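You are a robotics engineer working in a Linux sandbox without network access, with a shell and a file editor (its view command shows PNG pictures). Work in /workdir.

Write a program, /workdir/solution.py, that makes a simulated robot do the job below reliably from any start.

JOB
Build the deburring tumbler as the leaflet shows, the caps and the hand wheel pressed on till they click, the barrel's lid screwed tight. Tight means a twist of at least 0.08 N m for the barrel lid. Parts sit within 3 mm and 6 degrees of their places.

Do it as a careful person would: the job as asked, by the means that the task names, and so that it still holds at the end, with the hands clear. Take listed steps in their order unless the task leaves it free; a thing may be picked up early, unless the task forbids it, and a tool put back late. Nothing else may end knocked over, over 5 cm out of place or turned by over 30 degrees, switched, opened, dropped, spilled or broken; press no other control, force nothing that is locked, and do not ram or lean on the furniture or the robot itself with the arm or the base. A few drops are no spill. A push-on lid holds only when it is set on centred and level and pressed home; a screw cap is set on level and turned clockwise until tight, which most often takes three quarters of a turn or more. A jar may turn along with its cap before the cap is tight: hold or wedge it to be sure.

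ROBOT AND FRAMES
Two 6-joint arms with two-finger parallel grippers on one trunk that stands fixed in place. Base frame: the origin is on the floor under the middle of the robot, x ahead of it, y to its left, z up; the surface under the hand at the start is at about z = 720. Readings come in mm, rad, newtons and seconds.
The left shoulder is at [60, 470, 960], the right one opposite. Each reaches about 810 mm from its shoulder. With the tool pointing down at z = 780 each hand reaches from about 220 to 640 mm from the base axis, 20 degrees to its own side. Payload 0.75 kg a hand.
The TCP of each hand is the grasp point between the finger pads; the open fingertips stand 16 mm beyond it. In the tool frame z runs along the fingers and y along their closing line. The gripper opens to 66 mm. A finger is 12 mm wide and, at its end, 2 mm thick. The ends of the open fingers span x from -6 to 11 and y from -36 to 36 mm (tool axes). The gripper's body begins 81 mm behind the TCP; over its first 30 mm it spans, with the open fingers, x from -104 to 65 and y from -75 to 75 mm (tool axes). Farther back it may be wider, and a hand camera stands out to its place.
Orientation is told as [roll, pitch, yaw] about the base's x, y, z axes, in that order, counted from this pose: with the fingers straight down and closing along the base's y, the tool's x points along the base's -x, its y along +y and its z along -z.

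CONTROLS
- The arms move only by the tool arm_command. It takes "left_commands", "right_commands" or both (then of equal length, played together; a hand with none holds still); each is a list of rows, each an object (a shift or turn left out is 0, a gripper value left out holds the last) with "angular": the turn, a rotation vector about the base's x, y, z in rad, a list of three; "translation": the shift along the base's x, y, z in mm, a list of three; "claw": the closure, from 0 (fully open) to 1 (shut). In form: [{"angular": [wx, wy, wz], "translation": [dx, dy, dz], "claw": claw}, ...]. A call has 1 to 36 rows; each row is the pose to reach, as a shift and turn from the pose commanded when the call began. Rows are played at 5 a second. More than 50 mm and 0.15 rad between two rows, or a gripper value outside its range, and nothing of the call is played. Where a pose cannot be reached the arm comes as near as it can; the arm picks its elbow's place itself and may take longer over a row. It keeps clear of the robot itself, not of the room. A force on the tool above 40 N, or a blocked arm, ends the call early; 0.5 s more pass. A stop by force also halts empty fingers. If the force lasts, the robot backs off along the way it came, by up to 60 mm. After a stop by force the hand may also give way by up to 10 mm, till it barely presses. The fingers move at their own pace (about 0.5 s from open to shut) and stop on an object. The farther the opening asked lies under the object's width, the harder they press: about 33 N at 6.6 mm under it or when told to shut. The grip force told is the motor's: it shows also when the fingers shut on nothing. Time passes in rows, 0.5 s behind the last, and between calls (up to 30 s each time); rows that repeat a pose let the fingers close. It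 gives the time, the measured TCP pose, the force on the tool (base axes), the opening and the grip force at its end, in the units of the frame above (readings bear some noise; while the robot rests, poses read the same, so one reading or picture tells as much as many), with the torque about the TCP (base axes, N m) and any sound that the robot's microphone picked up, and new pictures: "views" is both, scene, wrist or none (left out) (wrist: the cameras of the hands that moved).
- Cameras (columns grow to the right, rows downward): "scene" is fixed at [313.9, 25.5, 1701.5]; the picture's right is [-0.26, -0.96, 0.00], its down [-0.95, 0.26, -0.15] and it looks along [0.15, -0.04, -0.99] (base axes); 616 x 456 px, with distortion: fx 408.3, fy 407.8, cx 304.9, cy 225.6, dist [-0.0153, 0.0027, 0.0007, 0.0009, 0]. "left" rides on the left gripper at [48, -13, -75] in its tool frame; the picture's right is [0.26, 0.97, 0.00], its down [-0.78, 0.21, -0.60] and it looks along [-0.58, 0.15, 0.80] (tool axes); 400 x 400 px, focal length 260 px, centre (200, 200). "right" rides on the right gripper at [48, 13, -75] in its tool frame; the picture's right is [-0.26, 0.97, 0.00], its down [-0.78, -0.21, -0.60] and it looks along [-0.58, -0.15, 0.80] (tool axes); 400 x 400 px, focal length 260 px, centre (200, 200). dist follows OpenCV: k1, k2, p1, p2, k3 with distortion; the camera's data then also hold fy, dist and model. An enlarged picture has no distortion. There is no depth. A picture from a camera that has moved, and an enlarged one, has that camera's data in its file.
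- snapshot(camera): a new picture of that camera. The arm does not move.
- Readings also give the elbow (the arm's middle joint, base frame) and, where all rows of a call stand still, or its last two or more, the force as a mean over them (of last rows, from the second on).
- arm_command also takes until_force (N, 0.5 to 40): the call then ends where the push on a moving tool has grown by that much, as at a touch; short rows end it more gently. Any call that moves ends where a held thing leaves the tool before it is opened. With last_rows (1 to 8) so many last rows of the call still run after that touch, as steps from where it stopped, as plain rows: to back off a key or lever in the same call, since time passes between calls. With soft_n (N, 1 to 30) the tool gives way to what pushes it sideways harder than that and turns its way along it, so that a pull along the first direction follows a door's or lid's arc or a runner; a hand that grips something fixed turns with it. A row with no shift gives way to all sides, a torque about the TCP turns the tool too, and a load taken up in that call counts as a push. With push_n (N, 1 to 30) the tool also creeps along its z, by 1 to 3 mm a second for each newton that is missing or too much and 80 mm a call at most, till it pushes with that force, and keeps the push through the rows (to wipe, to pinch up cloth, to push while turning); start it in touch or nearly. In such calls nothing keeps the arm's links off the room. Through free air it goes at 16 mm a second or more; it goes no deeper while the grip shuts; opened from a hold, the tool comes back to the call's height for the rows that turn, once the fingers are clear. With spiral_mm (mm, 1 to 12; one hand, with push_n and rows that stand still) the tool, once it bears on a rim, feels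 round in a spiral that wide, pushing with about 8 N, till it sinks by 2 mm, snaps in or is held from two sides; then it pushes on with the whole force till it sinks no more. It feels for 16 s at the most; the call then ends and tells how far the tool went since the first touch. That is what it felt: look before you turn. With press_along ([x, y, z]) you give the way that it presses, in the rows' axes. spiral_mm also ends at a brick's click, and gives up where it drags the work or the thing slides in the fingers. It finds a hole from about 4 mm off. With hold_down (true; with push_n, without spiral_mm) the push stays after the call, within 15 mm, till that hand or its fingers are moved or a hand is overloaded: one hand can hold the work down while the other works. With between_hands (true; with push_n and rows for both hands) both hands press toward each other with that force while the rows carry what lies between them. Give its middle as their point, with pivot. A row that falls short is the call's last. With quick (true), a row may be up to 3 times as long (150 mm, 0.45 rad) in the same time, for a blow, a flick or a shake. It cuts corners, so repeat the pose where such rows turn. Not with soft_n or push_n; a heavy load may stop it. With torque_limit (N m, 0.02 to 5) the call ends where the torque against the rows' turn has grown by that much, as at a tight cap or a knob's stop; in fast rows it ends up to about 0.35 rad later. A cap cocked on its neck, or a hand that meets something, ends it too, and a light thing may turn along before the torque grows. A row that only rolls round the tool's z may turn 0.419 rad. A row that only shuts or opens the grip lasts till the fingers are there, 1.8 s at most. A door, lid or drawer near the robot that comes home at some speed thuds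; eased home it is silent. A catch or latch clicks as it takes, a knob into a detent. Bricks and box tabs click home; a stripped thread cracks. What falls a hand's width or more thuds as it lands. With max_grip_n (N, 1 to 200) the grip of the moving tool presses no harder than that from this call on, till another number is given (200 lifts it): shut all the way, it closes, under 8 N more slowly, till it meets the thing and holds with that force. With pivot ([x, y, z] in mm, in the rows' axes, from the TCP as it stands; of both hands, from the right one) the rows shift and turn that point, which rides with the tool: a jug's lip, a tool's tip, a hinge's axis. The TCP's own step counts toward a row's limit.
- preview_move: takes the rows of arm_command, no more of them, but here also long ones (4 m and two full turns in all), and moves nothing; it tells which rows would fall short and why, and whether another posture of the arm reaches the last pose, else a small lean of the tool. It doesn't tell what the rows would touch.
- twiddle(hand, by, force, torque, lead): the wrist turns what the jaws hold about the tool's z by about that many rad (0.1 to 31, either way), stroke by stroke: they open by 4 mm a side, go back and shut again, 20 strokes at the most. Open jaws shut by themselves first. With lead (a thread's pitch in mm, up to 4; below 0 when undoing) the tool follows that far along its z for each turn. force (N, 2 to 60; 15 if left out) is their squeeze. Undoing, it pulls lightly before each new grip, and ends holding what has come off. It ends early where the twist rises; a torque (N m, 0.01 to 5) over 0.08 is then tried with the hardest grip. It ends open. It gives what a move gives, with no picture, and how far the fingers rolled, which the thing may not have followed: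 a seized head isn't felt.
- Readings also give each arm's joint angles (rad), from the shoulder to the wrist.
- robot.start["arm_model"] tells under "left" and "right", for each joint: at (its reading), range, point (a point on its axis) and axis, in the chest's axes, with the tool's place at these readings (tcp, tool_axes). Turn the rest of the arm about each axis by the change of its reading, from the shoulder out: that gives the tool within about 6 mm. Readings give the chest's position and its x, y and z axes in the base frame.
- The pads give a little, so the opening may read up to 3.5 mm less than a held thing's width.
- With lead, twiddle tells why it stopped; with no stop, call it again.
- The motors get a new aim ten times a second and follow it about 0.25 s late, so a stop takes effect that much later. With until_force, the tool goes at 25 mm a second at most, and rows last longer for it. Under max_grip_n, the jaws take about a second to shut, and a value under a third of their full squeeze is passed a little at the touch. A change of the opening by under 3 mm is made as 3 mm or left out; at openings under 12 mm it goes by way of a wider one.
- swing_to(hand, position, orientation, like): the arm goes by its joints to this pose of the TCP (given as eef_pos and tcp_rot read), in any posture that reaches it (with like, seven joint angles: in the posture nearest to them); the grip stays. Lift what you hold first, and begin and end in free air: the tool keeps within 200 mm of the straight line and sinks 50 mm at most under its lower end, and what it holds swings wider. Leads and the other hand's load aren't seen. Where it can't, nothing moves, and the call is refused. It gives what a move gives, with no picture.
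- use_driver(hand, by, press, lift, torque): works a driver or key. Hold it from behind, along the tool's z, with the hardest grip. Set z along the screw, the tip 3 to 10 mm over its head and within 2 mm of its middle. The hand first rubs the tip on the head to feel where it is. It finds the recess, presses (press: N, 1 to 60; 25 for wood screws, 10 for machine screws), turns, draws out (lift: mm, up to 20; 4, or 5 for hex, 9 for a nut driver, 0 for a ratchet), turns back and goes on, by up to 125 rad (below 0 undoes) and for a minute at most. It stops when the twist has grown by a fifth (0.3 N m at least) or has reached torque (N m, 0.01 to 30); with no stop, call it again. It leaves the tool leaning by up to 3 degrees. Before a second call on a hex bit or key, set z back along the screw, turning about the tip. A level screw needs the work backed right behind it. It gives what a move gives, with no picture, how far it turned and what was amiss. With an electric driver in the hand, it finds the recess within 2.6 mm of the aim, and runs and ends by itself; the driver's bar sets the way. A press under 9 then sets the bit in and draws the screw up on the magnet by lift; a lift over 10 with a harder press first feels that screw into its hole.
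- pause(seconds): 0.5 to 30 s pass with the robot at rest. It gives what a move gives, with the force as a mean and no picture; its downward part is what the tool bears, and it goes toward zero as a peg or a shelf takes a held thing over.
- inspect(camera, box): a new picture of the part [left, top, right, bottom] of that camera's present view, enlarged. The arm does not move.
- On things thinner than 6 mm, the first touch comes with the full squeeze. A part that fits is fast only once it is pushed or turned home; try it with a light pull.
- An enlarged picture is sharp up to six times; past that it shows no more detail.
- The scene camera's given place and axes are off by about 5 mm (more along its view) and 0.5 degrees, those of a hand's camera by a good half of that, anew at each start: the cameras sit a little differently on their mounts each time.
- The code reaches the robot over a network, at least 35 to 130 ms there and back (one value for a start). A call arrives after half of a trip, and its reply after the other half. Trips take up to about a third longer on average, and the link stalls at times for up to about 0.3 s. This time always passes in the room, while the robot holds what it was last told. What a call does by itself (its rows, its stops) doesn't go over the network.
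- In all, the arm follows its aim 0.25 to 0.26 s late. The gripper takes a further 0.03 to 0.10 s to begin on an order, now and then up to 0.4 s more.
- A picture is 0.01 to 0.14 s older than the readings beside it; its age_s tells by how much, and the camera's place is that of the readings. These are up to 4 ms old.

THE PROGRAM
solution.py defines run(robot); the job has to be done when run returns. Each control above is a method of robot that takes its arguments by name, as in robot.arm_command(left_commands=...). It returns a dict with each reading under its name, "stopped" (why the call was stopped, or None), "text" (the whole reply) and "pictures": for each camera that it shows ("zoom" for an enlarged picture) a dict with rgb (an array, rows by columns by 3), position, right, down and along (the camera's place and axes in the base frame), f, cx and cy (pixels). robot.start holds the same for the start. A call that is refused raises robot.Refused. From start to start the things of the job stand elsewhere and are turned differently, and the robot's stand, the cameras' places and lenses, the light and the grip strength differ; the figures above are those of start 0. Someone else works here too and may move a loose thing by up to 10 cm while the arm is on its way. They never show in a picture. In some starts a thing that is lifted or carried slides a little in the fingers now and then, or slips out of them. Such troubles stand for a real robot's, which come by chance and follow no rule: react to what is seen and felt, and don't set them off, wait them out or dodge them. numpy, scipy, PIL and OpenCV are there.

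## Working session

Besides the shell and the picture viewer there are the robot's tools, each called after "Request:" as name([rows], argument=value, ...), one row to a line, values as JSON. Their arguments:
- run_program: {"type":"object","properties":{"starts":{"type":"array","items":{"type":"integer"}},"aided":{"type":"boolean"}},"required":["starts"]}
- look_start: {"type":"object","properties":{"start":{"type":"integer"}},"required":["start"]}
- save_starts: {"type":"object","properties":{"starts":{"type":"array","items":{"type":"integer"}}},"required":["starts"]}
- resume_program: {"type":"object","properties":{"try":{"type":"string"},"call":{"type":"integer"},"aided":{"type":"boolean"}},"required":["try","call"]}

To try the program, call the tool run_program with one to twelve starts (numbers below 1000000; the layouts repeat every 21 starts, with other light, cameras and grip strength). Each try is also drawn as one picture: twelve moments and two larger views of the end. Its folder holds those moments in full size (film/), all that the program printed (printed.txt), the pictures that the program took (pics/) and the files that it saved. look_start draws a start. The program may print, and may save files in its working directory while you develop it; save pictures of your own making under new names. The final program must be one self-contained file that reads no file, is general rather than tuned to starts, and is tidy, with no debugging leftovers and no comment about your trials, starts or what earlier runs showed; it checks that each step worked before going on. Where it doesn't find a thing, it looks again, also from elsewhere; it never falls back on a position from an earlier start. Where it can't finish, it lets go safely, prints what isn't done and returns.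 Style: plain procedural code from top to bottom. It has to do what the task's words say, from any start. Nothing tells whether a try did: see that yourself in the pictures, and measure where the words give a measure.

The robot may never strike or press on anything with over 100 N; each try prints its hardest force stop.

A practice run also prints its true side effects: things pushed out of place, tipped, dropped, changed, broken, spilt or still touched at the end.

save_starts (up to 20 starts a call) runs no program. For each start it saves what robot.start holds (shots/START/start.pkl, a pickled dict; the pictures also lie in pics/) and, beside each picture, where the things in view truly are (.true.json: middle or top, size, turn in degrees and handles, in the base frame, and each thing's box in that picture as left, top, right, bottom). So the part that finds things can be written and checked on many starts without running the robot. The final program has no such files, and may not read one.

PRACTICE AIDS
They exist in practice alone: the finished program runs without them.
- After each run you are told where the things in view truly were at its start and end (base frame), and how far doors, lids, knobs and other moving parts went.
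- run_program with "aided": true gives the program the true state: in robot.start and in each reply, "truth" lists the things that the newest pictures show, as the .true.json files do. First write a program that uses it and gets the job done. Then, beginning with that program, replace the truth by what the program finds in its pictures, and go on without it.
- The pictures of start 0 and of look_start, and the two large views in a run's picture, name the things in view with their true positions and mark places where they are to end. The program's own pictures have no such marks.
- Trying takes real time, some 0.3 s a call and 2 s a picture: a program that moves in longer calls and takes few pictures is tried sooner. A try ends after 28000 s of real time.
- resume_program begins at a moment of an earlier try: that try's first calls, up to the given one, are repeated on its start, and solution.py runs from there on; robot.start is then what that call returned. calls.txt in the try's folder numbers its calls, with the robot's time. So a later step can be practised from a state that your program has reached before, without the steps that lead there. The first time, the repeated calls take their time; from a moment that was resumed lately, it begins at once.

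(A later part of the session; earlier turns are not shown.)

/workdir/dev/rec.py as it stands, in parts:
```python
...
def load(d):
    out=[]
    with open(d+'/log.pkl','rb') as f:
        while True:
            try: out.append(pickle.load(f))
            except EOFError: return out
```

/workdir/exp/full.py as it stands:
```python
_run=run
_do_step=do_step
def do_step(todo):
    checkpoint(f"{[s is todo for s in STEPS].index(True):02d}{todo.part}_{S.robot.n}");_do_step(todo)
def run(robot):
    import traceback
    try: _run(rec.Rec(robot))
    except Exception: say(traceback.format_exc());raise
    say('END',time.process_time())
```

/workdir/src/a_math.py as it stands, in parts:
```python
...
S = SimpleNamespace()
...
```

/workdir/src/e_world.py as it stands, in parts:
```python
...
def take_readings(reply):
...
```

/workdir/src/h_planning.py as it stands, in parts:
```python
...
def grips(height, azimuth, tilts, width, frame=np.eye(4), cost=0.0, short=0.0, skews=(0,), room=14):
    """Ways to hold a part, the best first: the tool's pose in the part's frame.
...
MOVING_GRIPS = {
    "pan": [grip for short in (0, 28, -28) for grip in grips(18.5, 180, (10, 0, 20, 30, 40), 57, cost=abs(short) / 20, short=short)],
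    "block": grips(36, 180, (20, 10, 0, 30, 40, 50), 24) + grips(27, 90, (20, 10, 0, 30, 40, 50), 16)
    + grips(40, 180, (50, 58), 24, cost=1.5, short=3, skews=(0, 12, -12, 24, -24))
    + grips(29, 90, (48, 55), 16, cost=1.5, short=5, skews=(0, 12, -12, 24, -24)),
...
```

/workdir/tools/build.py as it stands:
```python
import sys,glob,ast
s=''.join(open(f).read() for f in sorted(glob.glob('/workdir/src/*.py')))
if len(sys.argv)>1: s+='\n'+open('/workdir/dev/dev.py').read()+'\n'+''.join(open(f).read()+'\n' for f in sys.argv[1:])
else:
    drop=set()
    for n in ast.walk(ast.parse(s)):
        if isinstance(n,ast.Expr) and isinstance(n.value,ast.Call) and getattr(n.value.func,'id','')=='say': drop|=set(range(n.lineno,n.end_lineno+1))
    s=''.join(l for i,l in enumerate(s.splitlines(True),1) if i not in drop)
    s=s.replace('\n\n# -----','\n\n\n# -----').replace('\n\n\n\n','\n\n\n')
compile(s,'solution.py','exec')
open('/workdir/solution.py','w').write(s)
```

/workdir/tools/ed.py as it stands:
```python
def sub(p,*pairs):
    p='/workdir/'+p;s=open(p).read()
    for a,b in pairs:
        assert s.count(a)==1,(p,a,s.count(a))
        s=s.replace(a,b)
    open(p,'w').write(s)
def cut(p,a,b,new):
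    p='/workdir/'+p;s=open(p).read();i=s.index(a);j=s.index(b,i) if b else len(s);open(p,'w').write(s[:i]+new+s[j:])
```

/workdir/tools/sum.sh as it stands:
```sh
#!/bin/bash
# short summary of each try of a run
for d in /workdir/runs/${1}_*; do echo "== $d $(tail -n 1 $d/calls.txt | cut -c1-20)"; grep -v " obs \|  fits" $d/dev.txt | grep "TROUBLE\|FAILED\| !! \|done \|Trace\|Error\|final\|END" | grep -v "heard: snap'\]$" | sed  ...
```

```bash
cd /workdir && grep -n "def set_up" -A42 src/e_world.py; grep -n "robot.start" src/*.py
```

```text
134:def set_up(robot):
135-    start = robot.start
136-    S.robot, S.readings, S.things, S.arms, S.covariance = robot, {}, {}, {}, np.zeros((0, 0))
137-    S.fitted, S.carried, S.calibrated, S.doubted, S.mishaps, S.sounds, S.busy = {}, {}, set(), [], Counter(), "", "right"
138-    S.balance = {camera: np.ones(3, np.float32) for camera in HANDS + ("scene",)}
139-    S.lenses = {camera: make_view(picture, camera) for camera, picture in start["pictures"].items()}
140-    chest = pose(start["chest position"], Rotation.from_matrix(np.array(start["chest axes"]).T).as_matrix())
141-    for hand in HANDS:
142-        arm = S.arms[hand] = make_arm(start["arm_model"][hand], chest)
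143-        arm.slot, arm.width = new_slot(np.array([1.2, 1.5, 1.5, 2.8, 2.8, 2.8]) * DEG), None
144-        settle(hand, None, np.eye(4), FLEX, HAND)
145-        settle(hand + " fingers", hand, np.eye(4), np.zeros(6))
146-    take_readings(start)
147-    for hand in HANDS:
148-        settle(hand + " camera", hand, inverse(S.arms[hand].told) @ S.lenses[hand].place, spread(3.0, 0.3))
149-    S.trunk = TRUNK, inverse(chest), apply(chest, TRUNK.middle)
150-    settle("table", None, pose([0, 0, TABLE]), spread([7, 7, 2], [0, 0, 0.5]))
151-    settle("scene camera", "table", shifted(S.lenses["scene"].place, -TABLE * Z), spread([5, 5, 10], 0.5))
152-    settle("edge", "table", pose([0, -2000, 0]), np.zeros(6))
153-
154-
155-TABLE = 720.0
156-
157-
158-# ---------------------------------------------------------------- looking
159-
160-def snapshot(camera):
161-    return make_view(take_readings(S.robot.snapshot(camera=camera))["pictures"][camera], camera)
162-
163-
164-def close_up(camera, points, border=8.0):
165-    """An enlarged picture that holds the points, with a border in mm."""
166-    lens = S.lenses[camera]
167-    lens.place = place(camera + " camera")
168-    pixels = project(lens, points)
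169-    size = np.array(lens.image.shape[1::-1], float)
170-    extent = np.ptp(pixels, axis=0) + 2 * border * lens.focal / norm(np.mean(points, 0) - lens.place[:3, 3])
171-    box = size * np.clip((extent / size).max(), 1 / 6, 1)
172-    low = np.clip((pixels.min(0) + pixels.max(0) - box) / 2, 0, size - box)
173-    reply = S.robot.inspect(camera=camera, box=[int(value) for value in np.r_[low, low + box]])
174-    return make_view(reply["pictures"]["zoom"], camera)
175-
176-
src/e_world.py:135:    start = robot.start
```

Request:
save_starts(starts=[300])

```text
shots/300: start.pkl, pics/000_scene.true.json, pics/000_right.true.json, pics/000_left.true.json
```

```bash
cd /workdir && cat > exp/late.py <<'E'
_set_up=set_up
def set_up(robot):
    _set_up(SimpleNamespace(start=pickle.load(open('/workdir/shots/300/start.pkl','rb'))));S.robot=robot;take_readings(robot.start)
E
python3 tools/build.py exp/late.py exp/full.py; grep -n "in_step" src/*.py | head
```

```text
src/d_arms.py:33:                          aim=at, wish=at, bias=np.zeros(6), in_step=False)
src/f_motion.py:48:            arm.aim, arm.wish, arm.bias, arm.in_step = at_rest(arm, arm.joints), arm.joints, np.zeros(6), False
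src/f_motion.py:55:    if not arm.in_step:
src/f_motion.py:60:        arm.in_step = True
```

Request:
resume_program(try="068_start300", call=65, aided=true)

```text
start 300: the program ran to its end; ended at 65 s after 8 calls; force stops 0; side effects: none; picture: runs/070_start300/film.png
truly, at the start (base frame, mm): chip pan middle [417.0, -20.0, 730.0], turned -123.0 degrees; bearing block middle [522.0, 30.0, 743.0], turned -127.0 degrees; bearing block middle [533.0, 120.0, 743.0], turned -133.0 degrees; bearing block middle [623.0, 96.0, 743.0], turned -122.0 degrees; bearing block middle [583.0, -10.0, 743.0], turned -129.0 degrees; drive roller middle [566.0, -197.0, 740.0], turned 140.0 degrees; idle roller middle [611.0, -221.0, 740.0], turned 140.0 degrees; tumbler barrel middle [649.0, -44.0, 769.0], turned 34.0 degrees; bearing cap middle [251.0, -231.0, 726.0], turned -123.0 degrees; bearing cap middle [349.0, -80.0, 726.0], turned -97.0 degrees; bearing cap middle [313.0, -193.0, 726.0], turned -141.0 degrees; bearing cap middle [346.0, -149.0, 726.0], turned -168.0 degrees; hand wheel middle [396.0, -236.0, 729.0], turned 59.0 degrees; barrel lid middle [344.0, -277.0, 727.0], turned 71.0 degrees; tumbler base middle [491.0, -110.0, 730.0], turned -135.0 degrees; roller rest middle [592.0, -204.0, 731.0], turned -130.0 degrees
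truly, at the end (base frame, mm): chip pan middle [477.0, 51.0, 730.0], turned -124.0 degrees; bearing block middle [522.0, 30.0, 743.0], turned -127.0 degrees; bearing block middle [533.0, 120.0, 743.0], turned -133.0 degrees; bearing block middle [623.0, 96.0, 743.0], turned -122.0 degrees; bearing block middle [583.0, -10.0, 743.0], turned -129.0 degrees; drive roller middle [566.0, -197.0, 740.0], turned 140.0 degrees; idle roller middle [611.0, -221.0, 740.0], turned 140.0 degrees; tumbler barrel middle [649.0, -44.0, 769.0], turned 34.0 degrees; bearing cap middle [251.0, -231.0, 726.0], turned -123.0 degrees; bearing cap middle [349.0, -80.0, 726.0], turned -97.0 degrees; bearing cap middle [313.0, -193.0, 726.0], turned -141.0 degrees; bearing cap middle [346.0, -149.0, 726.0], turned -168.0 degrees; hand wheel middle [396.0, -236.0, 729.0], turned 59.0 degrees; barrel lid middle [344.0, -277.0, 727.0], turned 71.0 degrees; roller rest middle [592.0, -204.0, 731.0], turned -130.0 degrees; leaflet middle [710.0, -328.0, 853.0], turned -135.0 degrees
Trouble: the rows must be a list of 1 to 36 entries
Trouble: the rows must be a list of 1 to 36 entries
Trouble: the rows must be a list of 1 to 36 entries
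Trouble: the rows must be a list of 1 to 36 entries
Trouble: the rows must be a list of 1 to 36 entries
Trouble: the rows must be a list of 1 to 36 entries
Trouble: the rows must be a list of 1 to 36 entries
Trouble: the rows must be a list of 1 to 36 entries
Not done: pan, block, block, block, block, drive, idle, cap, cap, cap, cap, wheel, barrel, lid
```

```bash
cd /workdir && cat >> exp/late.py <<'E'
    for a in S.arms.values(): a.aim=a.wish=a.joints
E
python3 tools/build.py exp/late.py exp/full.py
```

```text
(no output)
```

Request:
resume_program(try="068_start300", call=65, aided=true)

```text
start 300: the program ran to its end; ended at 1064 s after 771 calls; force stops 0; side effects: none; picture: runs/071_start300/film.png
truly, at the start (base frame, mm): chip pan middle [417.0, -20.0, 730.0], turned -123.0 degrees; bearing block middle [522.0, 30.0, 743.0], turned -127.0 degrees; bearing block middle [533.0, 120.0, 743.0], turned -133.0 degrees; bearing block middle [623.0, 96.0, 743.0], turned -122.0 degrees; bearing block middle [583.0, -10.0, 743.0], turned -129.0 degrees; drive roller middle [566.0, -197.0, 740.0], turned 140.0 degrees; idle roller middle [611.0, -221.0, 740.0], turned 140.0 degrees; tumbler barrel middle [649.0, -44.0, 769.0], turned 34.0 degrees; bearing cap middle [251.0, -231.0, 726.0], turned -123.0 degrees; bearing cap middle [349.0, -80.0, 726.0], turned -97.0 degrees; bearing cap middle [313.0, -193.0, 726.0], turned -141.0 degrees; bearing cap middle [346.0, -149.0, 726.0], turned -168.0 degrees; hand wheel middle [396.0, -236.0, 729.0], turned 59.0 degrees; barrel lid middle [344.0, -277.0, 727.0], turned 71.0 degrees; tumbler base middle [491.0, -110.0, 730.0], turned -135.0 degrees; roller rest middle [592.0,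 -204.0, 731.0], turned -130.0 degrees
truly, at the end (base frame, mm): chip pan middle [490.0, -110.0, 740.0], turned -135.0 degrees; bearing block middle [527.0, -44.0, 753.0], turned -135.0 degrees; bearing block middle [557.0, -74.0, 753.0], turned -135.0 degrees; bearing block middle [455.0, -176.0, 753.0], turned -135.0 degrees; bearing block middle [425.0, -146.0, 753.0], turned -135.0 degrees; drive roller middle [467.0, -103.0, 767.0], turned 135.0 degrees; idle roller middle [505.0, -125.0, 767.0], turned -45.0 degrees; tumbler barrel middle [495.0, -106.0, 797.0], turned 135.0 degrees; bearing cap middle [455.0, -176.0, 773.0], turned -135.0 degrees; bearing cap middle [425.0, -146.0, 773.0], turned -135.0 degrees; bearing cap middle [557.0, -74.0, 773.0], turned -135.0 degrees; bearing cap middle [527.0, -44.0, 773.0], turned -135.0 degrees; hand wheel middle [404.0, -166.0, 767.0], turned 135.0 degrees; barrel lid middle [527.0, -74.0, 797.0], turned 135.0 degrees; roller rest middle [593.0, -206.0, 731.0], turned -130.0 degrees; leaflet middle [710.0, -328.0, 853.0], turned -135.0 degrees
The tumbler is built.
```

```bash
cd /workdir && grep -v " obs " runs/071_start300/dev.txt | grep -n "take pan" -A14 | cut -c1-200 | head -44; W=150 tools/sum.sh 071 | head -20
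```

```text
34:[58] ==== take pan right True 57 6.5 [-103.42 -123.82    0.     -0.01    0.01 -168.41]
35-[69] hold pan True [-0.17 -0.17  0.54  0.19 -0.76  0.19]
36-[71] hold pan True [-0.2  -0.2   0.69  0.15 -0.69  0.28]
37:[78] ==== take pan right False 57 2.8 [ -30.45 -138.06   -0.13    0.01    0.01    0.89]
38-[89] hold pan True [ 0.82 -0.01  0.53 -0.04 -0.91  0.23]
39-[91] hold pan True [ 0.75  0.04  0.51 -0.06 -1.08  0.13]
40-[93] hold pan True [ 0.87  0.11  0.52 -0.15 -0.89  0.05]
41-[96] hover [ 5.63  4.35 15.55]
42-[97] guide [6, 3.5, 9] (0, 0, 0) -> [4.62 3.6  9.22] [2.97 0.15 3.5 ]
43-[98] guide [6, 3.5, 8] [0, 0, -3] -> [4.54 3.46 8.54] [6.72 0.22 8.8 ]
44-[99] guide [4.2, -1.5, 7.5] [0, -2.5, -3.5] -> [ 4.48 -1.23  6.68] [8.06 2.56 5.4 ]
45-[100] guide [-4.2, -1.5, 7] [-1, -2.5, -3.5] -> [-1.47 -1.21  3.81] [19.3   2.08  7.2 ]
46-[101] guide [-6, -1.5, 7] [-1, -2.5, -3.5] -> [-1.07 -0.98  2.59] [19.02  2.08  7.  ]
47-[102] guide [-2, -1, 3] [0, -1, -3.5] -> [-1.17 -1.32  0.62] [-14.57   1.25  -2.2 ]
48-[103] guide [0, 0, -1] [0, 0, -5] -> [ 0.81 -1.16 -1.69] [-14.85   0.82   0.8 ]
49-[107] in place pan 0.8760598308182255 0.42 [ 0.47 -1.02  9.18 -0.48 -1.69  0.41]
50-[107] done pan TRUE chip pan [ 0.7 -0.7 20. ] yaw -135.0 tilt 0 base [491.0, -110.0, 730.0] -135.0
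51-[107] checkpoint 01block_107
== /workdir/runs/071_start300 836 1063.5 s arm_com
[531] done wheel [ 99.  -21.2  47. ] yaw 135.0 tilt 90 
[578] done barrel [-5.7  0.  77. ] yaw -46.0 tilt 90 
[756] final height 85.44313390277486 True
[761] done lid [-50.9   0.   77. ] yaw 135.0 tilt 90 
[771] END 50.119564189
```

```bash
cd /workdir && python3 - <<'E'
exec(open('/workdir/tools/ed.py').read())
sub('src/h_planning.py',
('''    "pan": [grip for short in (0, 28, -28) for grip in grips(18.5, 180, (10, 0, 20, 30, 40), 57, cost=abs(short) / 20, short=short)],
''','''    "pan": [grip for short in (0, 28, -28)
            for grip in grips(18.5, 180, (10, 0, 20, 30, 40), 57, cost=abs(short) / 20, short=short)],
'''))
E
python3 tools/build.py && python3 tools/lint.py; cp solution.py bak/solution_final3.py; rm -rf bak/src_0400; cp -r src bak/src_0400; diff bak/solution_final2.py solution.py
```

```text
unused top: ['run']
long lines [] lines 2502
1106c1106,1107
<     "pan": grips(18.5, 180, (10, 0, 20, 30, 40), 57),
---
>     "pan": [grip for short in (0, 28, -28)
>             for grip in grips(18.5, 180, (10, 0, 20, 30, 40), 57, cost=abs(short) / 20, short=short)],
1110c1111,1112
<     "cap": grips(9.5, 180, (10, 0, 20, 30, 40), 30) + grips(9.5, 90, (10, 0, 20, 30, 40), 22),
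---
>     "cap": grips(9.5, 180, (10, 0, 20, 30, 40), 30) + grips(9.5, 90, (10, 0, 20, 30, 40), 22)
>     + grips(10.5, 180, (48, 55), 30, cost=2) + grips(10.5, 90, (48, 55), 22, cost=2),
```

Request:
run_program(starts=[309,310,311,312,313,314,315,316,317,318,319,320], aided=false)

```text
start 309: the program ran to its end; ended at 1065 s after 788 calls; force stops 0; side effects: none; picture: runs/072_start309/film.png
truly, at the start (base frame, mm): chip pan middle [448.0, 50.0, 730.0], turned -133.0 degrees; bearing block middle [658.0, 114.0, 743.0], turned -159.0 degrees; bearing block middle [516.0, 139.0, 743.0], turned -152.0 degrees; bearing block middle [555.0, 107.0, 743.0], turned -126.0 degrees; bearing block middle [619.0, 1.0, 743.0], turned -169.0 degrees; drive roller middle [620.0, -142.0, 740.0], turned 150.0 degrees; idle roller middle [668.0, -157.0, 740.0], turned 150.0 degrees; tumbler barrel middle [677.0, 37.0, 769.0], turned 36.0 degrees; bearing cap middle [263.0, -153.0, 726.0], turned -122.0 degrees; bearing cap middle [297.0, -108.0, 726.0], turned -104.0 degrees; bearing cap middle [284.0, -255.0, 726.0], turned -165.0 degrees; bearing cap middle [388.0, -74.0, 726.0], turned -145.0 degrees; hand wheel middle [383.0, -236.0, 729.0], turned 75.0 degrees; barrel lid middle [539.0, -292.0, 727.0], turned 20.0 degrees; leaflet middle [710.0, -328.0, 853.0], turned -135.0 degrees; tumbler base middle [491.0, -110.0, 730.0], turned -135.0 degrees
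truly, at the end (base frame, mm): chip pan middle [490.0, -109.0, 740.0], turned -135.0 degrees; bearing block middle [425.0, -146.0, 753.0], turned -135.0 degrees; bearing block middle [527.0, -44.0, 753.0], turned -135.0 degrees; bearing block middle [455.0, -176.0, 753.0], turned -135.0 degrees; bearing block middle [557.0, -74.0, 753.0], turned -135.0 degrees; drive roller middle [469.0, -102.0, 767.0], turned 135.0 degrees; idle roller middle [507.0, -125.0, 767.0], turned -45.0 degrees; tumbler barrel middle [495.0, -106.0, 797.0], turned 135.0 degrees; bearing cap middle [455.0, -176.0, 773.0], turned -135.0 degrees; bearing cap middle [425.0, -146.0, 773.0], turned -135.0 degrees; bearing cap middle [557.0, -74.0, 773.0], turned 45.0 degrees; bearing cap middle [527.0, -44.0, 773.0], turned -135.0 degrees; hand wheel middle [406.0, -165.0, 767.0], turned 135.0 degrees; barrel lid middle [527.0, -74.0, 797.0], turned 135.0 degrees; leaflet middle [710.0, -328.0, 853.0], turned -135.0 degrees; tumbler base middle [491.0, -110.0, 730.0], turned -135.0 degrees
The tumbler is built.

start 310: the program ran to its end; ended at 953 s after 732 calls; force stops 0; side effects: none; picture: runs/072_start310/film.png
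truly, at the start (base frame, mm): chip pan middle [357.0, -49.0, 730.0], turned -131.0 degrees; bearing block middle [478.0, 65.0, 743.0], turned -102.0 degrees; bearing block middle [530.0, 81.0, 743.0], turned -106.0 degrees; bearing block middle [499.0, 129.0, 743.0], turned -141.0 degrees; bearing block middle [520.0, 33.0, 743.0], turned -128.0 degrees; drive roller middle [534.0, -203.0, 740.0], turned 131.0 degrees; idle roller middle [575.0, -234.0, 740.0], turned 131.0 degrees; tumbler barrel middle [604.0, -3.0, 769.0], turned 53.0 degrees; bearing cap middle [259.0, -235.0, 726.0], turned -139.0 degrees; bearing cap middle [280.0, -142.0, 726.0], turned -147.0 degrees; bearing cap middle [324.0, -195.0, 726.0], turned -128.0 degrees; bearing cap middle [379.0, -173.0, 726.0], turned -160.0 degrees; hand wheel middle [376.0, -258.0, 729.0], turned 25.0 degrees; barrel lid middle [452.0, -305.0, 727.0], turned 30.0 degrees; tumbler base middle [491.0, -110.0, 730.0], turned -135.0 degrees; leaflet middle [691.0, -339.0, 853.0], turned -135.0 degrees
truly, at the end (base frame, mm): chip pan middle [491.0, -109.0, 740.0], turned -135.0 degrees; bearing block middle [528.0, -44.0, 753.0], turned -135.0 degrees; bearing block middle [456.0, -175.0, 753.0], turned -135.0 degrees; bearing block middle [558.0, -74.0, 753.0], turned -135.0 degrees; bearing block middle [425.0, -145.0, 753.0], turned -134.0 degrees; drive roller middle [469.0, -103.0, 767.0], turned 135.0 degrees; idle roller middle [507.0, -125.0, 767.0], turned -45.0 degrees; tumbler barrel middle [496.0, -106.0, 798.0], turned 135.0 degrees; bearing cap middle [456.0, -175.0, 773.0], turned -135.0 degrees; bearing cap middle [425.0, -145.0, 773.0], turned -134.0 degrees; bearing cap middle [528.0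, -44.0, 773.0], turned -135.0 degrees; bearing cap middle [558.0, -74.0, 773.0], turned -135.0 degrees; hand wheel middle [405.0, -166.0, 767.0], turned 135.0 degrees; barrel lid middle [528.0, -74.0, 797.0], turned 135.0 degrees; roller rest middle [559.0, -215.0, 731.0], turned -139.0 degrees; leaflet middle [691.0, -339.0, 853.0], turned -135.0 degrees
The tumbler is built.

start 311: the program ran to its end; ended at 1050 s after 807 calls; force stops 0; side effects: none; picture: runs/072_start311/film.png
truly, at the start (base frame, mm): chip pan middle [438.0, 22.0, 730.0], turned -114.0 degrees; bearing block middle [586.0, 151.0, 743.0], turned -158.0 degrees; bearing block middle [486.0, 101.0, 743.0], turned -138.0 degrees; bearing block middle [526.0, 114.0, 743.0], turned -104.0 degrees; bearing block middle [583.0, 73.0, 743.0], turned -141.0 degrees; drive roller middle [597.0, -151.0, 740.0], turned 128.0 degrees; idle roller middle [637.0, -183.0, 740.0], turned 128.0 degrees; tumbler barrel middle [636.0, 11.0, 769.0], turned 45.0 degrees; bearing cap middle [228.0, -154.0, 726.0], turned -116.0 degrees; bearing cap middle [318.0, -100.0, 726.0], turned -130.0 degrees; bearing cap middle [326.0, -245.0, 726.0], turned -143.0 degrees; bearing cap middle [303.0, -154.0, 726.0], turned 180.0 degrees; hand wheel middle [498.0, -258.0, 729.0], turned 27.0 degrees; barrel lid middle [466.0, -349.0, 727.0], turned 23.0 degrees; leaflet middle [715.0, -311.0, 853.0], turned -134.0 degrees; roller rest middle [621.0, -163.0, 731.0], turned -142.0 degrees
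truly, at the end (base frame, mm): chip pan middle [490.0, -110.0, 740.0], turned -135.0 degrees; bearing block middle [455.0, -176.0, 753.0], turned -135.0 degrees; bearing block middle [557.0, -74.0, 753.0], turned -135.0 degrees; bearing block middle [527.0, -44.0, 753.0], turned -135.0 degrees; bearing block middle [425.0, -146.0, 753.0], turned -135.0 degrees; drive roller middle [468.0, -103.0, 767.0], turned 135.0 degrees; idle roller middle [506.0, -125.0, 767.0], turned -45.0 degrees; tumbler barrel middle [495.0, -105.0, 798.0], turned 135.0 degrees; bearing cap middle [425.0, -146.0, 773.0], turned 45.0 degrees; bearing cap middle [455.0, -176.0, 773.0], turned -135.0 degrees; bearing cap middle [557.0, -74.0, 773.0], turned -135.0 degrees; bearing cap middle [527.0, -44.0, 773.0], turned -135.0 degrees; hand wheel middle [405.0, -166.0, 767.0], turned -45.0 degrees; barrel lid middle [527.0, -73.0, 798.0], turned 135.0 degrees; leaflet middle [715.0, -311.0, 853.0], turned -134.0 degrees; tumbler base middle [491.0, -110.0, 730.0], turned -135.0 degrees
The tumbler is built.

start 312: the program ran to its end; ended at 992 s after 776 calls; force stops 0; side effects: none; picture: runs/072_start312/film.png
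truly, at the start (base frame, mm): chip pan middle [407.0, -1.0, 730.0], turned -132.0 degrees; bearing block middle [530.0, 148.0, 743.0], turned -132.0 degrees; bearing block middle [589.0, -32.0, 743.0], turned -138.0 degrees; bearing block middle [539.0, 89.0, 743.0], turned -132.0 degrees; bearing block middle [583.0, 59.0, 743.0], turned -100.0 degrees; drive roller middle [537.0, -222.0, 740.0], turned 121.0 degrees; idle roller middle [573.0, -259.0, 740.0], turned 121.0 degrees; tumbler barrel middle [646.0, 36.0, 769.0], turned 49.0 degrees; bearing cap middle [256.0, -142.0, 726.0], turned -159.0 degrees; bearing cap middle [324.0, -65.0, 726.0], turned -102.0 degrees; bearing cap middle [303.0, -174.0, 726.0], turned -138.0 degrees; bearing cap middle [318.0, -126.0, 726.0], turned -133.0 degrees; hand wheel middle [413.0, -221.0, 729.0], turned 29.0 degrees; barrel lid middle [356.0, -247.0, 727.0], turned 50.0 degrees; roller rest middle [559.0, -237.0, 731.0], turned -149.0 degrees; tumbler base middle [491.0, -110.0, 730.0], turned -135.0 degrees
truly, at the end (base frame, mm): chip pan middle [492.0, -109.0, 740.0], turned -135.0 degrees; bearing block middle [557.0, -74.0, 753.0], turned -135.0 degrees; bearing block middle [426.0, -145.0, 753.0], turned -135.0 degrees; bearing block middle [455.0, -176.0, 753.0], turned -135.0 degrees; bearing block middle [528.0, -43.0, 753.0], turned -135.0 degrees; drive roller middle [469.0, -102.0, 767.0], turned 135.0 degrees; idle roller middle [507.0, -124.0, 767.0], turned -45.0 degrees; tumbler barrel middle [496.0, -105.0, 797.0], turned 135.0 degrees; bearing cap middle [455.0, -176.0, 773.0], turned 45.0 degrees; bearing cap middle [426.0, -145.0, 773.0], turned -135.0 degrees; bearing cap middle [557.0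, -74.0, 773.0], turned -135.0 degrees; bearing cap middle [528.0, -43.0, 773.0], turned -135.0 degrees; hand wheel middle [406.0, -165.0, 767.0], turned 135.0 degrees; barrel lid middle [527.0, -74.0, 797.0], turned 135.0 degrees; roller rest middle [559.0, -237.0, 731.0], turned -149.0 degrees; leaflet middle [710.0, -328.0, 853.0], turned -135.0 degrees
The tumbler is built.

start 313: the program ran to its end; ended at 947 s after 694 calls; force stops 0; side effects: none; picture: runs/072_start313/film.png
truly, at the start (base frame, mm): chip pan middle [387.0, -37.0, 730.0], turned -126.0 degrees; bearing block middle [570.0, 142.0, 743.0], turned -109.0 degrees; bearing block middle [621.0, 43.0, 743.0], turned -113.0 degrees; bearing block middle [526.0, 19.0, 743.0], turned -115.0 degrees; bearing block middle [464.0, 44.0, 743.0], turned -141.0 degrees; drive roller middle [537.0, -221.0, 740.0], turned 136.0 degrees; idle roller middle [581.0, -248.0, 740.0], turned 136.0 degrees; tumbler barrel middle [650.0, -119.0, 769.0], turned 59.0 degrees; bearing cap middle [264.0, -249.0, 726.0], turned -147.0 degrees; bearing cap middle [313.0, -125.0, 726.0], turned -119.0 degrees; bearing cap middle [303.0, -205.0, 726.0], turned -146.0 degrees; bearing cap middle [345.0, -174.0, 726.0], turned -145.0 degrees; hand wheel middle [396.0, -208.0, 729.0], turned 43.0 degrees; barrel lid middle [381.0, -295.0, 727.0], turned 42.0 degrees; roller rest middle [563.0, -230.0, 731.0], turned -134.0 degrees; tumbler base middle [491.0, -110.0, 730.0], turned -135.0 degrees
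truly, at the end (base frame, mm): chip pan middle [490.0, -110.0, 740.0], turned -135.0 degrees; bearing block middle [527.0, -44.0, 753.0], turned -135.0 degrees; bearing block middle [425.0, -146.0, 753.0], turned -135.0 degrees; bearing block middle [455.0, -176.0, 753.0], turned -135.0 degrees; bearing block middle [557.0, -74.0, 753.0], turned -135.0 degrees; drive roller middle [469.0, -102.0, 767.0], turned 135.0 degrees; idle roller middle [507.0, -124.0, 767.0], turned -45.0 degrees; tumbler barrel middle [495.0, -105.0, 797.0], turned -45.0 degrees; bearing cap middle [527.0, -44.0, 773.0], turned 45.0 degrees; bearing cap middle [425.0, -146.0, 773.0], turned -135.0 degrees; bearing cap middle [455.0, -176.0, 773.0], turned -135.0 degrees; bearing cap middle [557.0, -74.0, 773.0], turned -135.0 degrees; hand wheel middle [405.0, -165.0, 767.0], turned -45.0 degrees; barrel lid middle [527.0, -74.0, 797.0], turned 135.0 degrees; roller rest middle [562.0, -230.0, 731.0], turned -134.0 degrees; tumbler base middle [491.0, -110.0, 730.0], turned -135.0 degrees
The tumbler is built.

start 314: the program ran to its end; ended at 1015 s after 764 calls; force stops 0; side effects: none; picture: runs/072_start314/film.png
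truly, at the start (base frame, mm): chip pan middle [402.0, 3.0, 730.0], turned -133.0 degrees; bearing block middle [603.0, 25.0, 743.0], turned -144.0 degrees; bearing block middle [561.0, 128.0, 743.0], turned -144.0 degrees; bearing block middle [524.0, 111.0, 743.0], turned -132.0 degrees; bearing block middle [549.0, 40.0, 743.0], turned -145.0 degrees; drive roller middle [583.0, -188.0, 740.0], turned 143.0 degrees; idle roller middle [629.0, -210.0, 740.0], turned 143.0 degrees; tumbler barrel middle [717.0, -89.0, 769.0], turned 20.0 degrees; bearing cap middle [250.0, -208.0, 726.0], turned -165.0 degrees; bearing cap middle [351.0, -85.0, 726.0], turned -137.0 degrees; bearing cap middle [280.0, -147.0, 726.0], turned -127.0 degrees; bearing cap middle [348.0, -228.0, 726.0], turned -138.0 degrees; hand wheel middle [421.0, -219.0, 729.0], turned 54.0 degrees; barrel lid middle [364.0, -288.0, 727.0], turned 80.0 degrees; tumbler base middle [491.0, -110.0, 730.0], turned -135.0 degrees; roller rest middle [609.0, -194.0, 731.0], turned -127.0 degrees
truly, at the end (base frame, mm): chip pan middle [491.0, -109.0, 740.0], turned -135.0 degrees; bearing block middle [527.0, -44.0, 753.0], turned -135.0 degrees; bearing block middle [456.0, -176.0, 753.0], turned -135.0 degrees; bearing block middle [557.0, -74.0, 753.0], turned -135.0 degrees; bearing block middle [425.0, -146.0, 753.0], turned -135.0 degrees; drive roller middle [468.0, -102.0, 767.0], turned 135.0 degrees; idle roller middle [506.0, -125.0, 767.0], turned 135.0 degrees; tumbler barrel middle [494.0, -107.0, 797.0], turned 135.0 degrees; bearing cap middle [527.0, -44.0, 773.0], turned 45.0 degrees; bearing cap middle [456.0, -176.0, 773.0], turned -135.0 degrees; bearing cap middle [425.0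, -146.0, 773.0], turned -135.0 degrees; bearing cap middle [557.0, -74.0, 773.0], turned -135.0 degrees; hand wheel middle [405.0, -165.0, 767.0], turned 135.0 degrees; barrel lid middle [526.0, -75.0, 797.0], turned 135.0 degrees; leaflet middle [675.0, -361.0, 853.0], turned -135.0 degrees; tumbler base middle [491.0, -110.0, 730.0], turned -135.0 degrees
The tumbler is built.

start 315: the program ran to its end; ended at 1041 s after 794 calls; force stops 0; side effects: none; picture: runs/072_start315/film.png
truly, at the start (base frame, mm): chip pan middle [379.0, -64.0, 730.0], turned -126.0 degrees; bearing block middle [683.0, 98.0, 743.0], turned -109.0 degrees; bearing block middle [523.0, 125.0, 743.0], turned -179.0 degrees; bearing block middle [619.0, 89.0, 743.0], turned -125.0 degrees; bearing block middle [457.0, 10.0, 743.0], turned -121.0 degrees; drive roller middle [603.0, -161.0, 740.0], turned 140.0 degrees; idle roller middle [649.0, -185.0, 740.0], turned 140.0 degrees; tumbler barrel middle [656.0, -2.0, 769.0], turned 37.0 degrees; bearing cap middle [267.0, -239.0, 726.0], turned -147.0 degrees; bearing cap middle [300.0, -119.0, 726.0], turned -108.0 degrees; bearing cap middle [317.0, -218.0, 726.0], turned -96.0 degrees; bearing cap middle [376.0, -181.0, 726.0], turned -143.0 degrees; hand wheel middle [364.0, -267.0, 729.0], turned 16.0 degrees; barrel lid middle [534.0, -290.0, 727.0], turned 32.0 degrees; leaflet middle [710.0, -328.0, 853.0], turned -135.0 degrees; tumbler base middle [491.0, -110.0, 730.0], turned -135.0 degrees
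truly, at the end (base frame, mm): chip pan middle [491.0, -108.0, 740.0], turned -135.0 degrees; bearing block middle [527.0, -44.0, 753.0], turned -135.0 degrees; bearing block middle [557.0, -74.0, 753.0], turned -135.0 degrees; bearing block middle [425.0, -145.0, 753.0], turned -135.0 degrees; drive roller middle [468.0, -102.0, 767.0], turned 135.0 degrees; idle roller middle [507.0, -125.0, 767.0], turned 135.0 degrees; tumbler barrel middle [495.0, -106.0, 797.0], turned 135.0 degrees; bearing cap middle [456.0, -176.0, 773.0], turned 45.0 degrees; bearing cap middle [425.0, -145.0, 773.0], turned -135.0 degrees; bearing cap middle [527.0, -44.0, 773.0], turned 45.0 degrees; bearing cap middle [557.0, -74.0, 773.0], turned -135.0 degrees; hand wheel middle [405.0, -166.0, 767.0], turned 135.0 degrees; barrel lid middle [526.0, -75.0, 797.0], turned 135.0 degrees; leaflet middle [710.0, -328.0, 853.0], turned -135.0 degrees; tumbler base middle [491.0, -110.0, 730.0], turned -135.0 degrees
Trouble: the lid is not where it was
The tumbler is built.

start 316: the program ran to its end; ended at 1307 s after 881 calls; force stops 1, the hardest at 40 N; side effects: none; picture: runs/072_start316/film.png
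truly, at the start (base frame, mm): chip pan middle [417.0, -24.0, 730.0], turned -139.0 degrees; bearing block middle [493.0, 60.0, 743.0], turned -160.0 degrees; bearing block middle [559.0, 113.0, 743.0], turned -155.0 degrees; bearing block middle [637.0, 132.0, 743.0], turned -101.0 degrees; bearing block middle [538.0, 42.0, 743.0], turned -110.0 degrees; drive roller middle [602.0, -129.0, 740.0], turned 135.0 degrees; idle roller middle [645.0, -157.0, 740.0], turned 135.0 degrees; tumbler barrel middle [628.0, 3.0, 769.0], turned 65.0 degrees; bearing cap middle [288.0, -267.0, 726.0], turned -162.0 degrees; bearing cap middle [324.0, -89.0, 726.0], turned -145.0 degrees; bearing cap middle [239.0, -137.0, 726.0], turned -129.0 degrees; bearing cap middle [331.0, -206.0, 726.0], turned -167.0 degrees; hand wheel middle [390.0, -230.0, 729.0], turned 65.0 degrees; barrel lid middle [475.0, -296.0, 727.0], turned 62.0 degrees; tumbler base middle [491.0, -110.0, 730.0], turned -135.0 degrees; leaflet middle [669.0, -332.0, 853.0], turned -137.0 degrees
truly, at the end (base frame, mm): chip pan middle [491.0, -108.0, 740.0], turned -135.0 degrees; bearing block middle [557.0, -73.0, 753.0], turned -135.0 degrees; bearing block middle [528.0, -43.0, 753.0], turned -135.0 degrees; bearing block middle [426.0, -145.0, 753.0], turned -135.0 degrees; bearing block middle [455.0, -176.0, 753.0], turned -135.0 degrees; drive roller middle [469.0, -102.0, 767.0], turned 135.0 degrees; idle roller middle [506.0, -125.0, 767.0], turned -45.0 degrees; tumbler barrel middle [611.0, -122.0, 758.0], turned 114.0 degrees; bearing cap middle [557.0, -73.0, 773.0], turned 45.0 degrees; bearing cap middle [455.0, -176.0, 773.0], turned -135.0 degrees; bearing cap middle [426.0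, -145.0, 773.0], turned 45.0 degrees; bearing cap middle [528.0, -43.0, 773.0], turned -135.0 degrees; hand wheel middle [405.0, -165.0, 767.0], turned 135.0 degrees; barrel lid middle [656.0, -102.0, 758.0], turned -114.0 degrees; leaflet middle [669.0, -332.0, 853.0], turned -137.0 degrees; tumbler base middle [491.0, -110.0, 730.0], turned -135.0 degrees
Trouble: the barrel is not in line with the lid
Trouble: the barrel is not seen on the rollers
The lid was not put back: the left arm did not get there: stopped in row 9 (left hand): the force on the tool passed its limit at 40 N (the readings are from after the stop); the commanded pose is now the measured one
Trouble: the lid is not where it was
Trouble: the lid is not where it was
Trouble: the lid is not where it was
Trouble: the lid is not where it was
Not done: lid

start 317: the program ran to its end; ended at 1154 s after 863 calls; force stops 0; side effects: none; picture: runs/072_start317/film.png
truly, at the start (base frame, mm): chip pan middle [447.0, 34.0, 730.0], turned -132.0 degrees; bearing block middle [553.0, 174.0, 743.0], turned -95.0 degrees; bearing block middle [511.0, 107.0, 743.0], turned -152.0 degrees; bearing block middle [602.0, 86.0, 743.0], turned -123.0 degrees; bearing block middle [557.0, 53.0, 743.0], turned -154.0 degrees; drive roller middle [624.0, -113.0, 740.0], turned 134.0 degrees; idle roller middle [667.0, -142.0, 740.0], turned 134.0 degrees; tumbler barrel middle [611.0, -21.0, 769.0], turned 23.0 degrees; bearing cap middle [249.0, -185.0, 726.0], turned -130.0 degrees; bearing cap middle [268.0, -125.0, 726.0], turned -130.0 degrees; bearing cap middle [352.0, -59.0, 726.0], turned -165.0 degrees; bearing cap middle [305.0, -105.0, 726.0], turned -134.0 degrees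; hand wheel middle [350.0, -253.0, 729.0], turned 40.0 degrees; barrel lid middle [439.0, -277.0, 727.0], turned 7.0 degrees; tumbler base middle [491.0, -110.0, 730.0], turned -135.0 degrees; leaflet middle [710.0, -328.0, 853.0], turned -135.0 degrees
truly, at the end (base frame, mm): chip pan middle [491.0, -109.0, 740.0], turned -135.0 degrees; bearing block middle [558.0, -74.0, 753.0], turned -135.0 degrees; bearing block middle [527.0, -43.0, 753.0], turned -135.0 degrees; bearing block middle [456.0, -176.0, 753.0], turned -135.0 degrees; bearing block middle [425.0, -145.0, 753.0], turned -135.0 degrees; drive roller middle [468.0, -102.0, 767.0], turned 135.0 degrees; idle roller middle [508.0, -124.0, 767.0], turned 135.0 degrees; tumbler barrel middle [495.0, -106.0, 797.0], turned 135.0 degrees; bearing cap middle [558.0, -74.0, 773.0], turned -135.0 degrees; bearing cap middle [425.0, -145.0, 773.0], turned 45.0 degrees; bearing cap middle [527.0, -43.0, 773.0], turned -135.0 degrees; bearing cap middle [456.0, -176.0, 773.0], turned -135.0 degrees; hand wheel middle [405.0, -165.0, 767.0], turned 135.0 degrees; barrel lid middle [527.0, -74.0, 797.0], turned 135.0 degrees; leaflet middle [710.0, -328.0, 853.0], turned -135.0 degrees; tumbler base middle [491.0, -110.0, 730.0], turned -135.0 degrees
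Trouble: the pan is not where it was
Trouble: the block 2 has slid in the fingers
The tumbler is built.

start 318: the program ran to its end; ended at 971 s after 710 calls; force stops 0; side effects: none; picture: runs/072_start318/film.png
truly, at the start (base frame, mm): chip pan middle [430.0, -8.0, 730.0], turned -131.0 degrees; bearing block middle [564.0, 188.0, 743.0], turned -124.0 degrees; bearing block middle [559.0, 124.0, 743.0], turned -124.0 degrees; bearing block middle [494.0, 49.0, 743.0], turned -128.0 degrees; bearing block middle [515.0, 82.0, 743.0], turned -104.0 degrees; drive roller middle [583.0, -188.0, 740.0], turned 138.0 degrees; idle roller middle [627.0, -213.0, 740.0], turned 138.0 degrees; tumbler barrel middle [668.0, -62.0, 769.0], turned 80.0 degrees; bearing cap middle [241.0, -203.0, 726.0], turned -177.0 degrees; bearing cap middle [333.0, -40.0, 726.0], turned -140.0 degrees; bearing cap middle [291.0, -82.0, 726.0], turned -125.0 degrees; bearing cap middle [335.0, -110.0, 726.0], turned -161.0 degrees; hand wheel middle [386.0, -250.0, 729.0], turned 21.0 degrees; barrel lid middle [346.0, -298.0, 727.0], turned 53.0 degrees; tumbler base middle [491.0, -110.0, 730.0], turned -135.0 degrees; roller rest middle [608.0, -196.0, 731.0], turned -132.0 degrees
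truly, at the end (base frame, mm): chip pan middle [490.0, -110.0, 740.0], turned -135.0 degrees; bearing block middle [557.0, -74.0, 753.0], turned -135.0 degrees; bearing block middle [456.0, -176.0, 753.0], turned -135.0 degrees; bearing block middle [426.0, -145.0, 753.0], turned -135.0 degrees; bearing block middle [528.0, -43.0, 753.0], turned -135.0 degrees; drive roller middle [469.0, -101.0, 767.0], turned 135.0 degrees; idle roller middle [507.0, -124.0, 767.0], turned -45.0 degrees; tumbler barrel middle [495.0, -106.0, 797.0], turned -45.0 degrees; bearing cap middle [528.0, -43.0, 773.0], turned 45.0 degrees; bearing cap middle [426.0, -145.0, 773.0], turned -135.0 degrees; bearing cap middle [456.0, -176.0, 773.0], turned -135.0 degrees; bearing cap middle [557.0, -74.0, 773.0], turned -135.0 degrees; hand wheel middle [406.0, -165.0, 767.0], turned 135.0 degrees; barrel lid middle [526.0, -75.0, 797.0], turned 135.0 degrees; leaflet middle [710.0, -328.0, 853.0], turned -135.0 degrees; tumbler base middle [491.0, -110.0, 730.0], turned -135.0 degrees
The tumbler is built.

start 319: the program ran to its end; ended at 1022 s after 761 calls; force stops 0; side effects: none; picture: runs/072_start319/film.png
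truly, at the start (base frame, mm): chip pan middle [360.0, -35.0, 730.0], turned -137.0 degrees; bearing block middle [620.0, 134.0, 743.0], turned -154.0 degrees; bearing block middle [493.0, 90.0, 743.0], turned -117.0 degrees; bearing block middle [579.0, 100.0, 743.0], turned -120.0 degrees; bearing block middle [550.0, 56.0, 743.0], turned -107.0 degrees; drive roller middle [629.0, -131.0, 740.0], turned 139.0 degrees; idle roller middle [674.0, -155.0, 740.0], turned 139.0 degrees; tumbler barrel middle [634.0, 6.0, 769.0], turned 60.0 degrees; bearing cap middle [288.0, -260.0, 726.0], turned -151.0 degrees; bearing cap middle [291.0, -114.0, 726.0], turned -119.0 degrees; bearing cap middle [298.0, -197.0, 726.0], turned -99.0 degrees; bearing cap middle [385.0, -202.0, 726.0], turned -131.0 degrees; hand wheel middle [543.0, -256.0, 729.0], turned 56.0 degrees; barrel lid middle [419.0, -288.0, 727.0], turned 34.0 degrees; tumbler base middle [491.0, -110.0, 730.0], turned -135.0 degrees; leaflet middle [703.0, -325.0, 853.0], turned -136.0 degrees
truly, at the end (base frame, mm): chip pan middle [491.0, -108.0, 740.0], turned -135.0 degrees; bearing block middle [456.0, -175.0, 753.0], turned -135.0 degrees; bearing block middle [558.0, -74.0, 753.0], turned -135.0 degrees; bearing block middle [527.0, -43.0, 753.0], turned -135.0 degrees; bearing block middle [426.0, -145.0, 753.0], turned -135.0 degrees; drive roller middle [469.0, -101.0, 767.0], turned 135.0 degrees; idle roller middle [507.0, -124.0, 767.0], turned -45.0 degrees; tumbler barrel middle [495.0, -106.0, 797.0], turned 134.0 degrees; bearing cap middle [527.0, -43.0, 773.0], turned 45.0 degrees; bearing cap middle [426.0, -145.0, 773.0], turned -135.0 degrees; bearing cap middle [456.0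, -175.0, 773.0], turned -135.0 degrees; bearing cap middle [558.0, -74.0, 773.0], turned -135.0 degrees; hand wheel middle [406.0, -164.0, 767.0], turned -45.0 degrees; barrel lid middle [527.0, -74.0, 797.0], turned 135.0 degrees; leaflet middle [703.0, -325.0, 853.0], turned -136.0 degrees; tumbler base middle [491.0, -110.0, 730.0], turned -135.0 degrees
The tumbler is built.

start 320: the program ran to its end; ended at 1024 s after 792 calls; force stops 0; side effects: none; picture: runs/072_start320/film.png
truly, at the start (base frame, mm): chip pan middle [426.0, 12.0, 730.0], turned -134.0 degrees; bearing block middle [562.0, 150.0, 743.0], turned -115.0 degrees; bearing block middle [519.0, 102.0, 743.0], turned -143.0 degrees; bearing block middle [601.0, 116.0, 743.0], turned -137.0 degrees; bearing block middle [541.0, 60.0, 743.0], turned -129.0 degrees; drive roller middle [587.0, -166.0, 740.0], turned 137.0 degrees; idle roller middle [631.0, -192.0, 740.0], turned 137.0 degrees; tumbler barrel middle [658.0, 15.0, 769.0], turned 77.0 degrees; bearing cap middle [244.0, -158.0, 726.0], turned -144.0 degrees; bearing cap middle [282.0, -89.0, 726.0], turned -124.0 degrees; bearing cap middle [326.0, -209.0, 726.0], turned -115.0 degrees; bearing cap middle [346.0, -128.0, 726.0], turned -148.0 degrees; hand wheel middle [499.0, -274.0, 729.0], turned 75.0 degrees; barrel lid middle [349.0, -287.0, 727.0], turned 76.0 degrees; tumbler base middle [491.0, -110.0, 730.0], turned -135.0 degrees; roller rest middle [612.0, -174.0, 731.0], turned -133.0 degrees
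truly, at the end (base frame, mm): chip pan middle [490.0, -109.0, 740.0], turned -135.0 degrees; bearing block middle [557.0, -74.0, 753.0], turned -135.0 degrees; bearing block middle [527.0, -44.0, 753.0], turned -135.0 degrees; bearing block middle [425.0, -146.0, 753.0], turned -135.0 degrees; bearing block middle [455.0, -176.0, 753.0], turned -135.0 degrees; drive roller middle [468.0, -102.0, 767.0], turned 135.0 degrees; idle roller middle [507.0, -125.0, 767.0], turned -45.0 degrees; tumbler barrel middle [495.0, -106.0, 797.0], turned -45.0 degrees; bearing cap middle [455.0, -176.0, 773.0], turned 45.0 degrees; bearing cap middle [425.0, -146.0, 773.0], turned -135.0 degrees; bearing cap middle [557.0, -74.0, 773.0], turned 45.0 degrees; bearing cap middle [527.0, -44.0, 773.0], turned -135.0 degrees; hand wheel middle [405.0, -165.0, 767.0], turned 135.0 degrees; barrel lid middle [527.0, -74.0, 797.0], turned 135.0 degrees; leaflet middle [684.0, -344.0, 853.0], turned -134.0 degrees; tumbler base middle [491.0, -110.0, 730.0], turned -135.0 degrees
The tumbler is built.
```

```bash
cd /workdir && grep -v "arm_command$" runs/072_start316/calls.txt | awk '$1>600' | head -70 | tr '\n' ';' | cut -c1-1800; echo; ls runs/072_start316/pics | tail -n 200 | grep png | head -70 | tr '\n' ' '
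```

```text
602 773.1 s snapshot;604 778.0 s snapshot;611 785.7 s snapshot;614 795.7 s snapshot;615 795.8 s inspect;619 799.5 s snapshot;622 801.9 s snapshot;624 807.6 s snapshot;626 809.2 s snapshot;630 814.5 s snapshot;635 819.9 s snapshot;639 823.1 s snapshot;649 841.1 s snapshot;659 853.0 s snapshot;667 867.7 s inspect;668 867.8 s inspect;670 871.4 s snapshot;672 874.8 s snapshot;674 878.8 s inspect;675 879.0 s inspect;677 888.5 s snapshot;678 888.7 s inspect;682 892.2 s snapshot;685 895.2 s snapshot;687 901.5 s snapshot;694 909.0 s snapshot;697 920.5 s snapshot;698 920.7 s inspect;702 924.2 s snapshot;705 927.3 s snapshot;707 932.2 s snapshot;709 933.8 s snapshot;720 948.7 s snapshot;723 961.3 s snapshot;724 961.5 s inspect;728 965.2 s snapshot;734 969.3 s snapshot;737 971.9 s snapshot;739 974.5 s snapshot;741 976.2 s snapshot;748 984.1 s snapshot;751 986.6 s snapshot;755 992.5 s swing_to;759 1002.0 s inspect;760 1002.2 s inspect;761 1002.6 s inspect;762 1002.6 s inspect;763 1006.0 s inspect;765 1010.4 s snapshot;768 1019.7 s snapshot;770 1033.7 s inspect;771 1035.4 s inspect;773 1042.9 s snapshot;776 1049.0 s snapshot;779 1055.3 s snapshot;782 1066.7 s snapshot;786 1072.1 s inspect;787 1072.2 s inspect;788 1072.6 s inspect;789 1072.6 s inspect;790 1076.2 s inspect;792 1080.5 s snapshot;795 1090.0 s snapshot;797 1105.6 s inspect;798 1107.3 s inspect;800 1109.7 s snapshot;802 1113.8 s snapshot;805 1122.9 s snapshot;808 1129.0 s snapshot;811 1135.3 s snapshot;

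654_right.png 656_right.png 663_right.png 667_left.png 668_zoom.png 672_left.png 675_left.png 677_left.png 679_left.png 683_right.png 688_right.png 692_left.png 703_left.png 713_left.png 721_zoom.png 722_zoom.png 724_right.png 726_right.png 729_zoom.png 730_zoom.png 732_left.png 733_zoom.png 737_left.png 740_left.png 742_left.png 749_left.png 752_right.png 753_zoom.png 757_right.png 761_right.png 763_right.png 765_right.png 776_right.png 779_left.png 780_zoom.png 784_left.png 790_left.png 793_left.png 796_left.png 798_left.png 805_right.png 808_left.png 816_zoom.png 817_zoom.png 818_zoom.png 819_zoom.png 820_zoom.png 822_right.png 825_left.png 827_zoom.png 829_zoom.png 831_left.png 834_right.png 837_left.png 840_right.png 844_zoom.png 845_zoom.png 846_zoom.png 847_zoom.png 848_zoom.png 850_right.png 854_left.png 856_zoom.png 857_zoom.png 859_right.png 861_right.png 864_left.png 867_right.png 870_left.png 873_right.png 
```

```bash
cd /workdir && python3 - <<'E'
from PIL import Image,ImageDraw
n=['692_left','703_left','713_left','722_zoom','730_zoom','732_left','737_left','740_left','742_left','749_left','752_right','757_right']
W=Image.new('RGB',(1600,1200))
for i,k in enumerate(n):
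    im=Image.open(f'runs/072_start316/pics/{k}.png').convert('RGB');im.thumbnail((400,400));im=im.point(lambda v:255*(v/255)**.7);ImageDraw.Draw(im).text((5,5),k,fill=(0,255,0));W.paste(im,(i%4*400,i//4*400))
W.save('v/a.jpg',quality=90)
E
```

```text
(no output)
```

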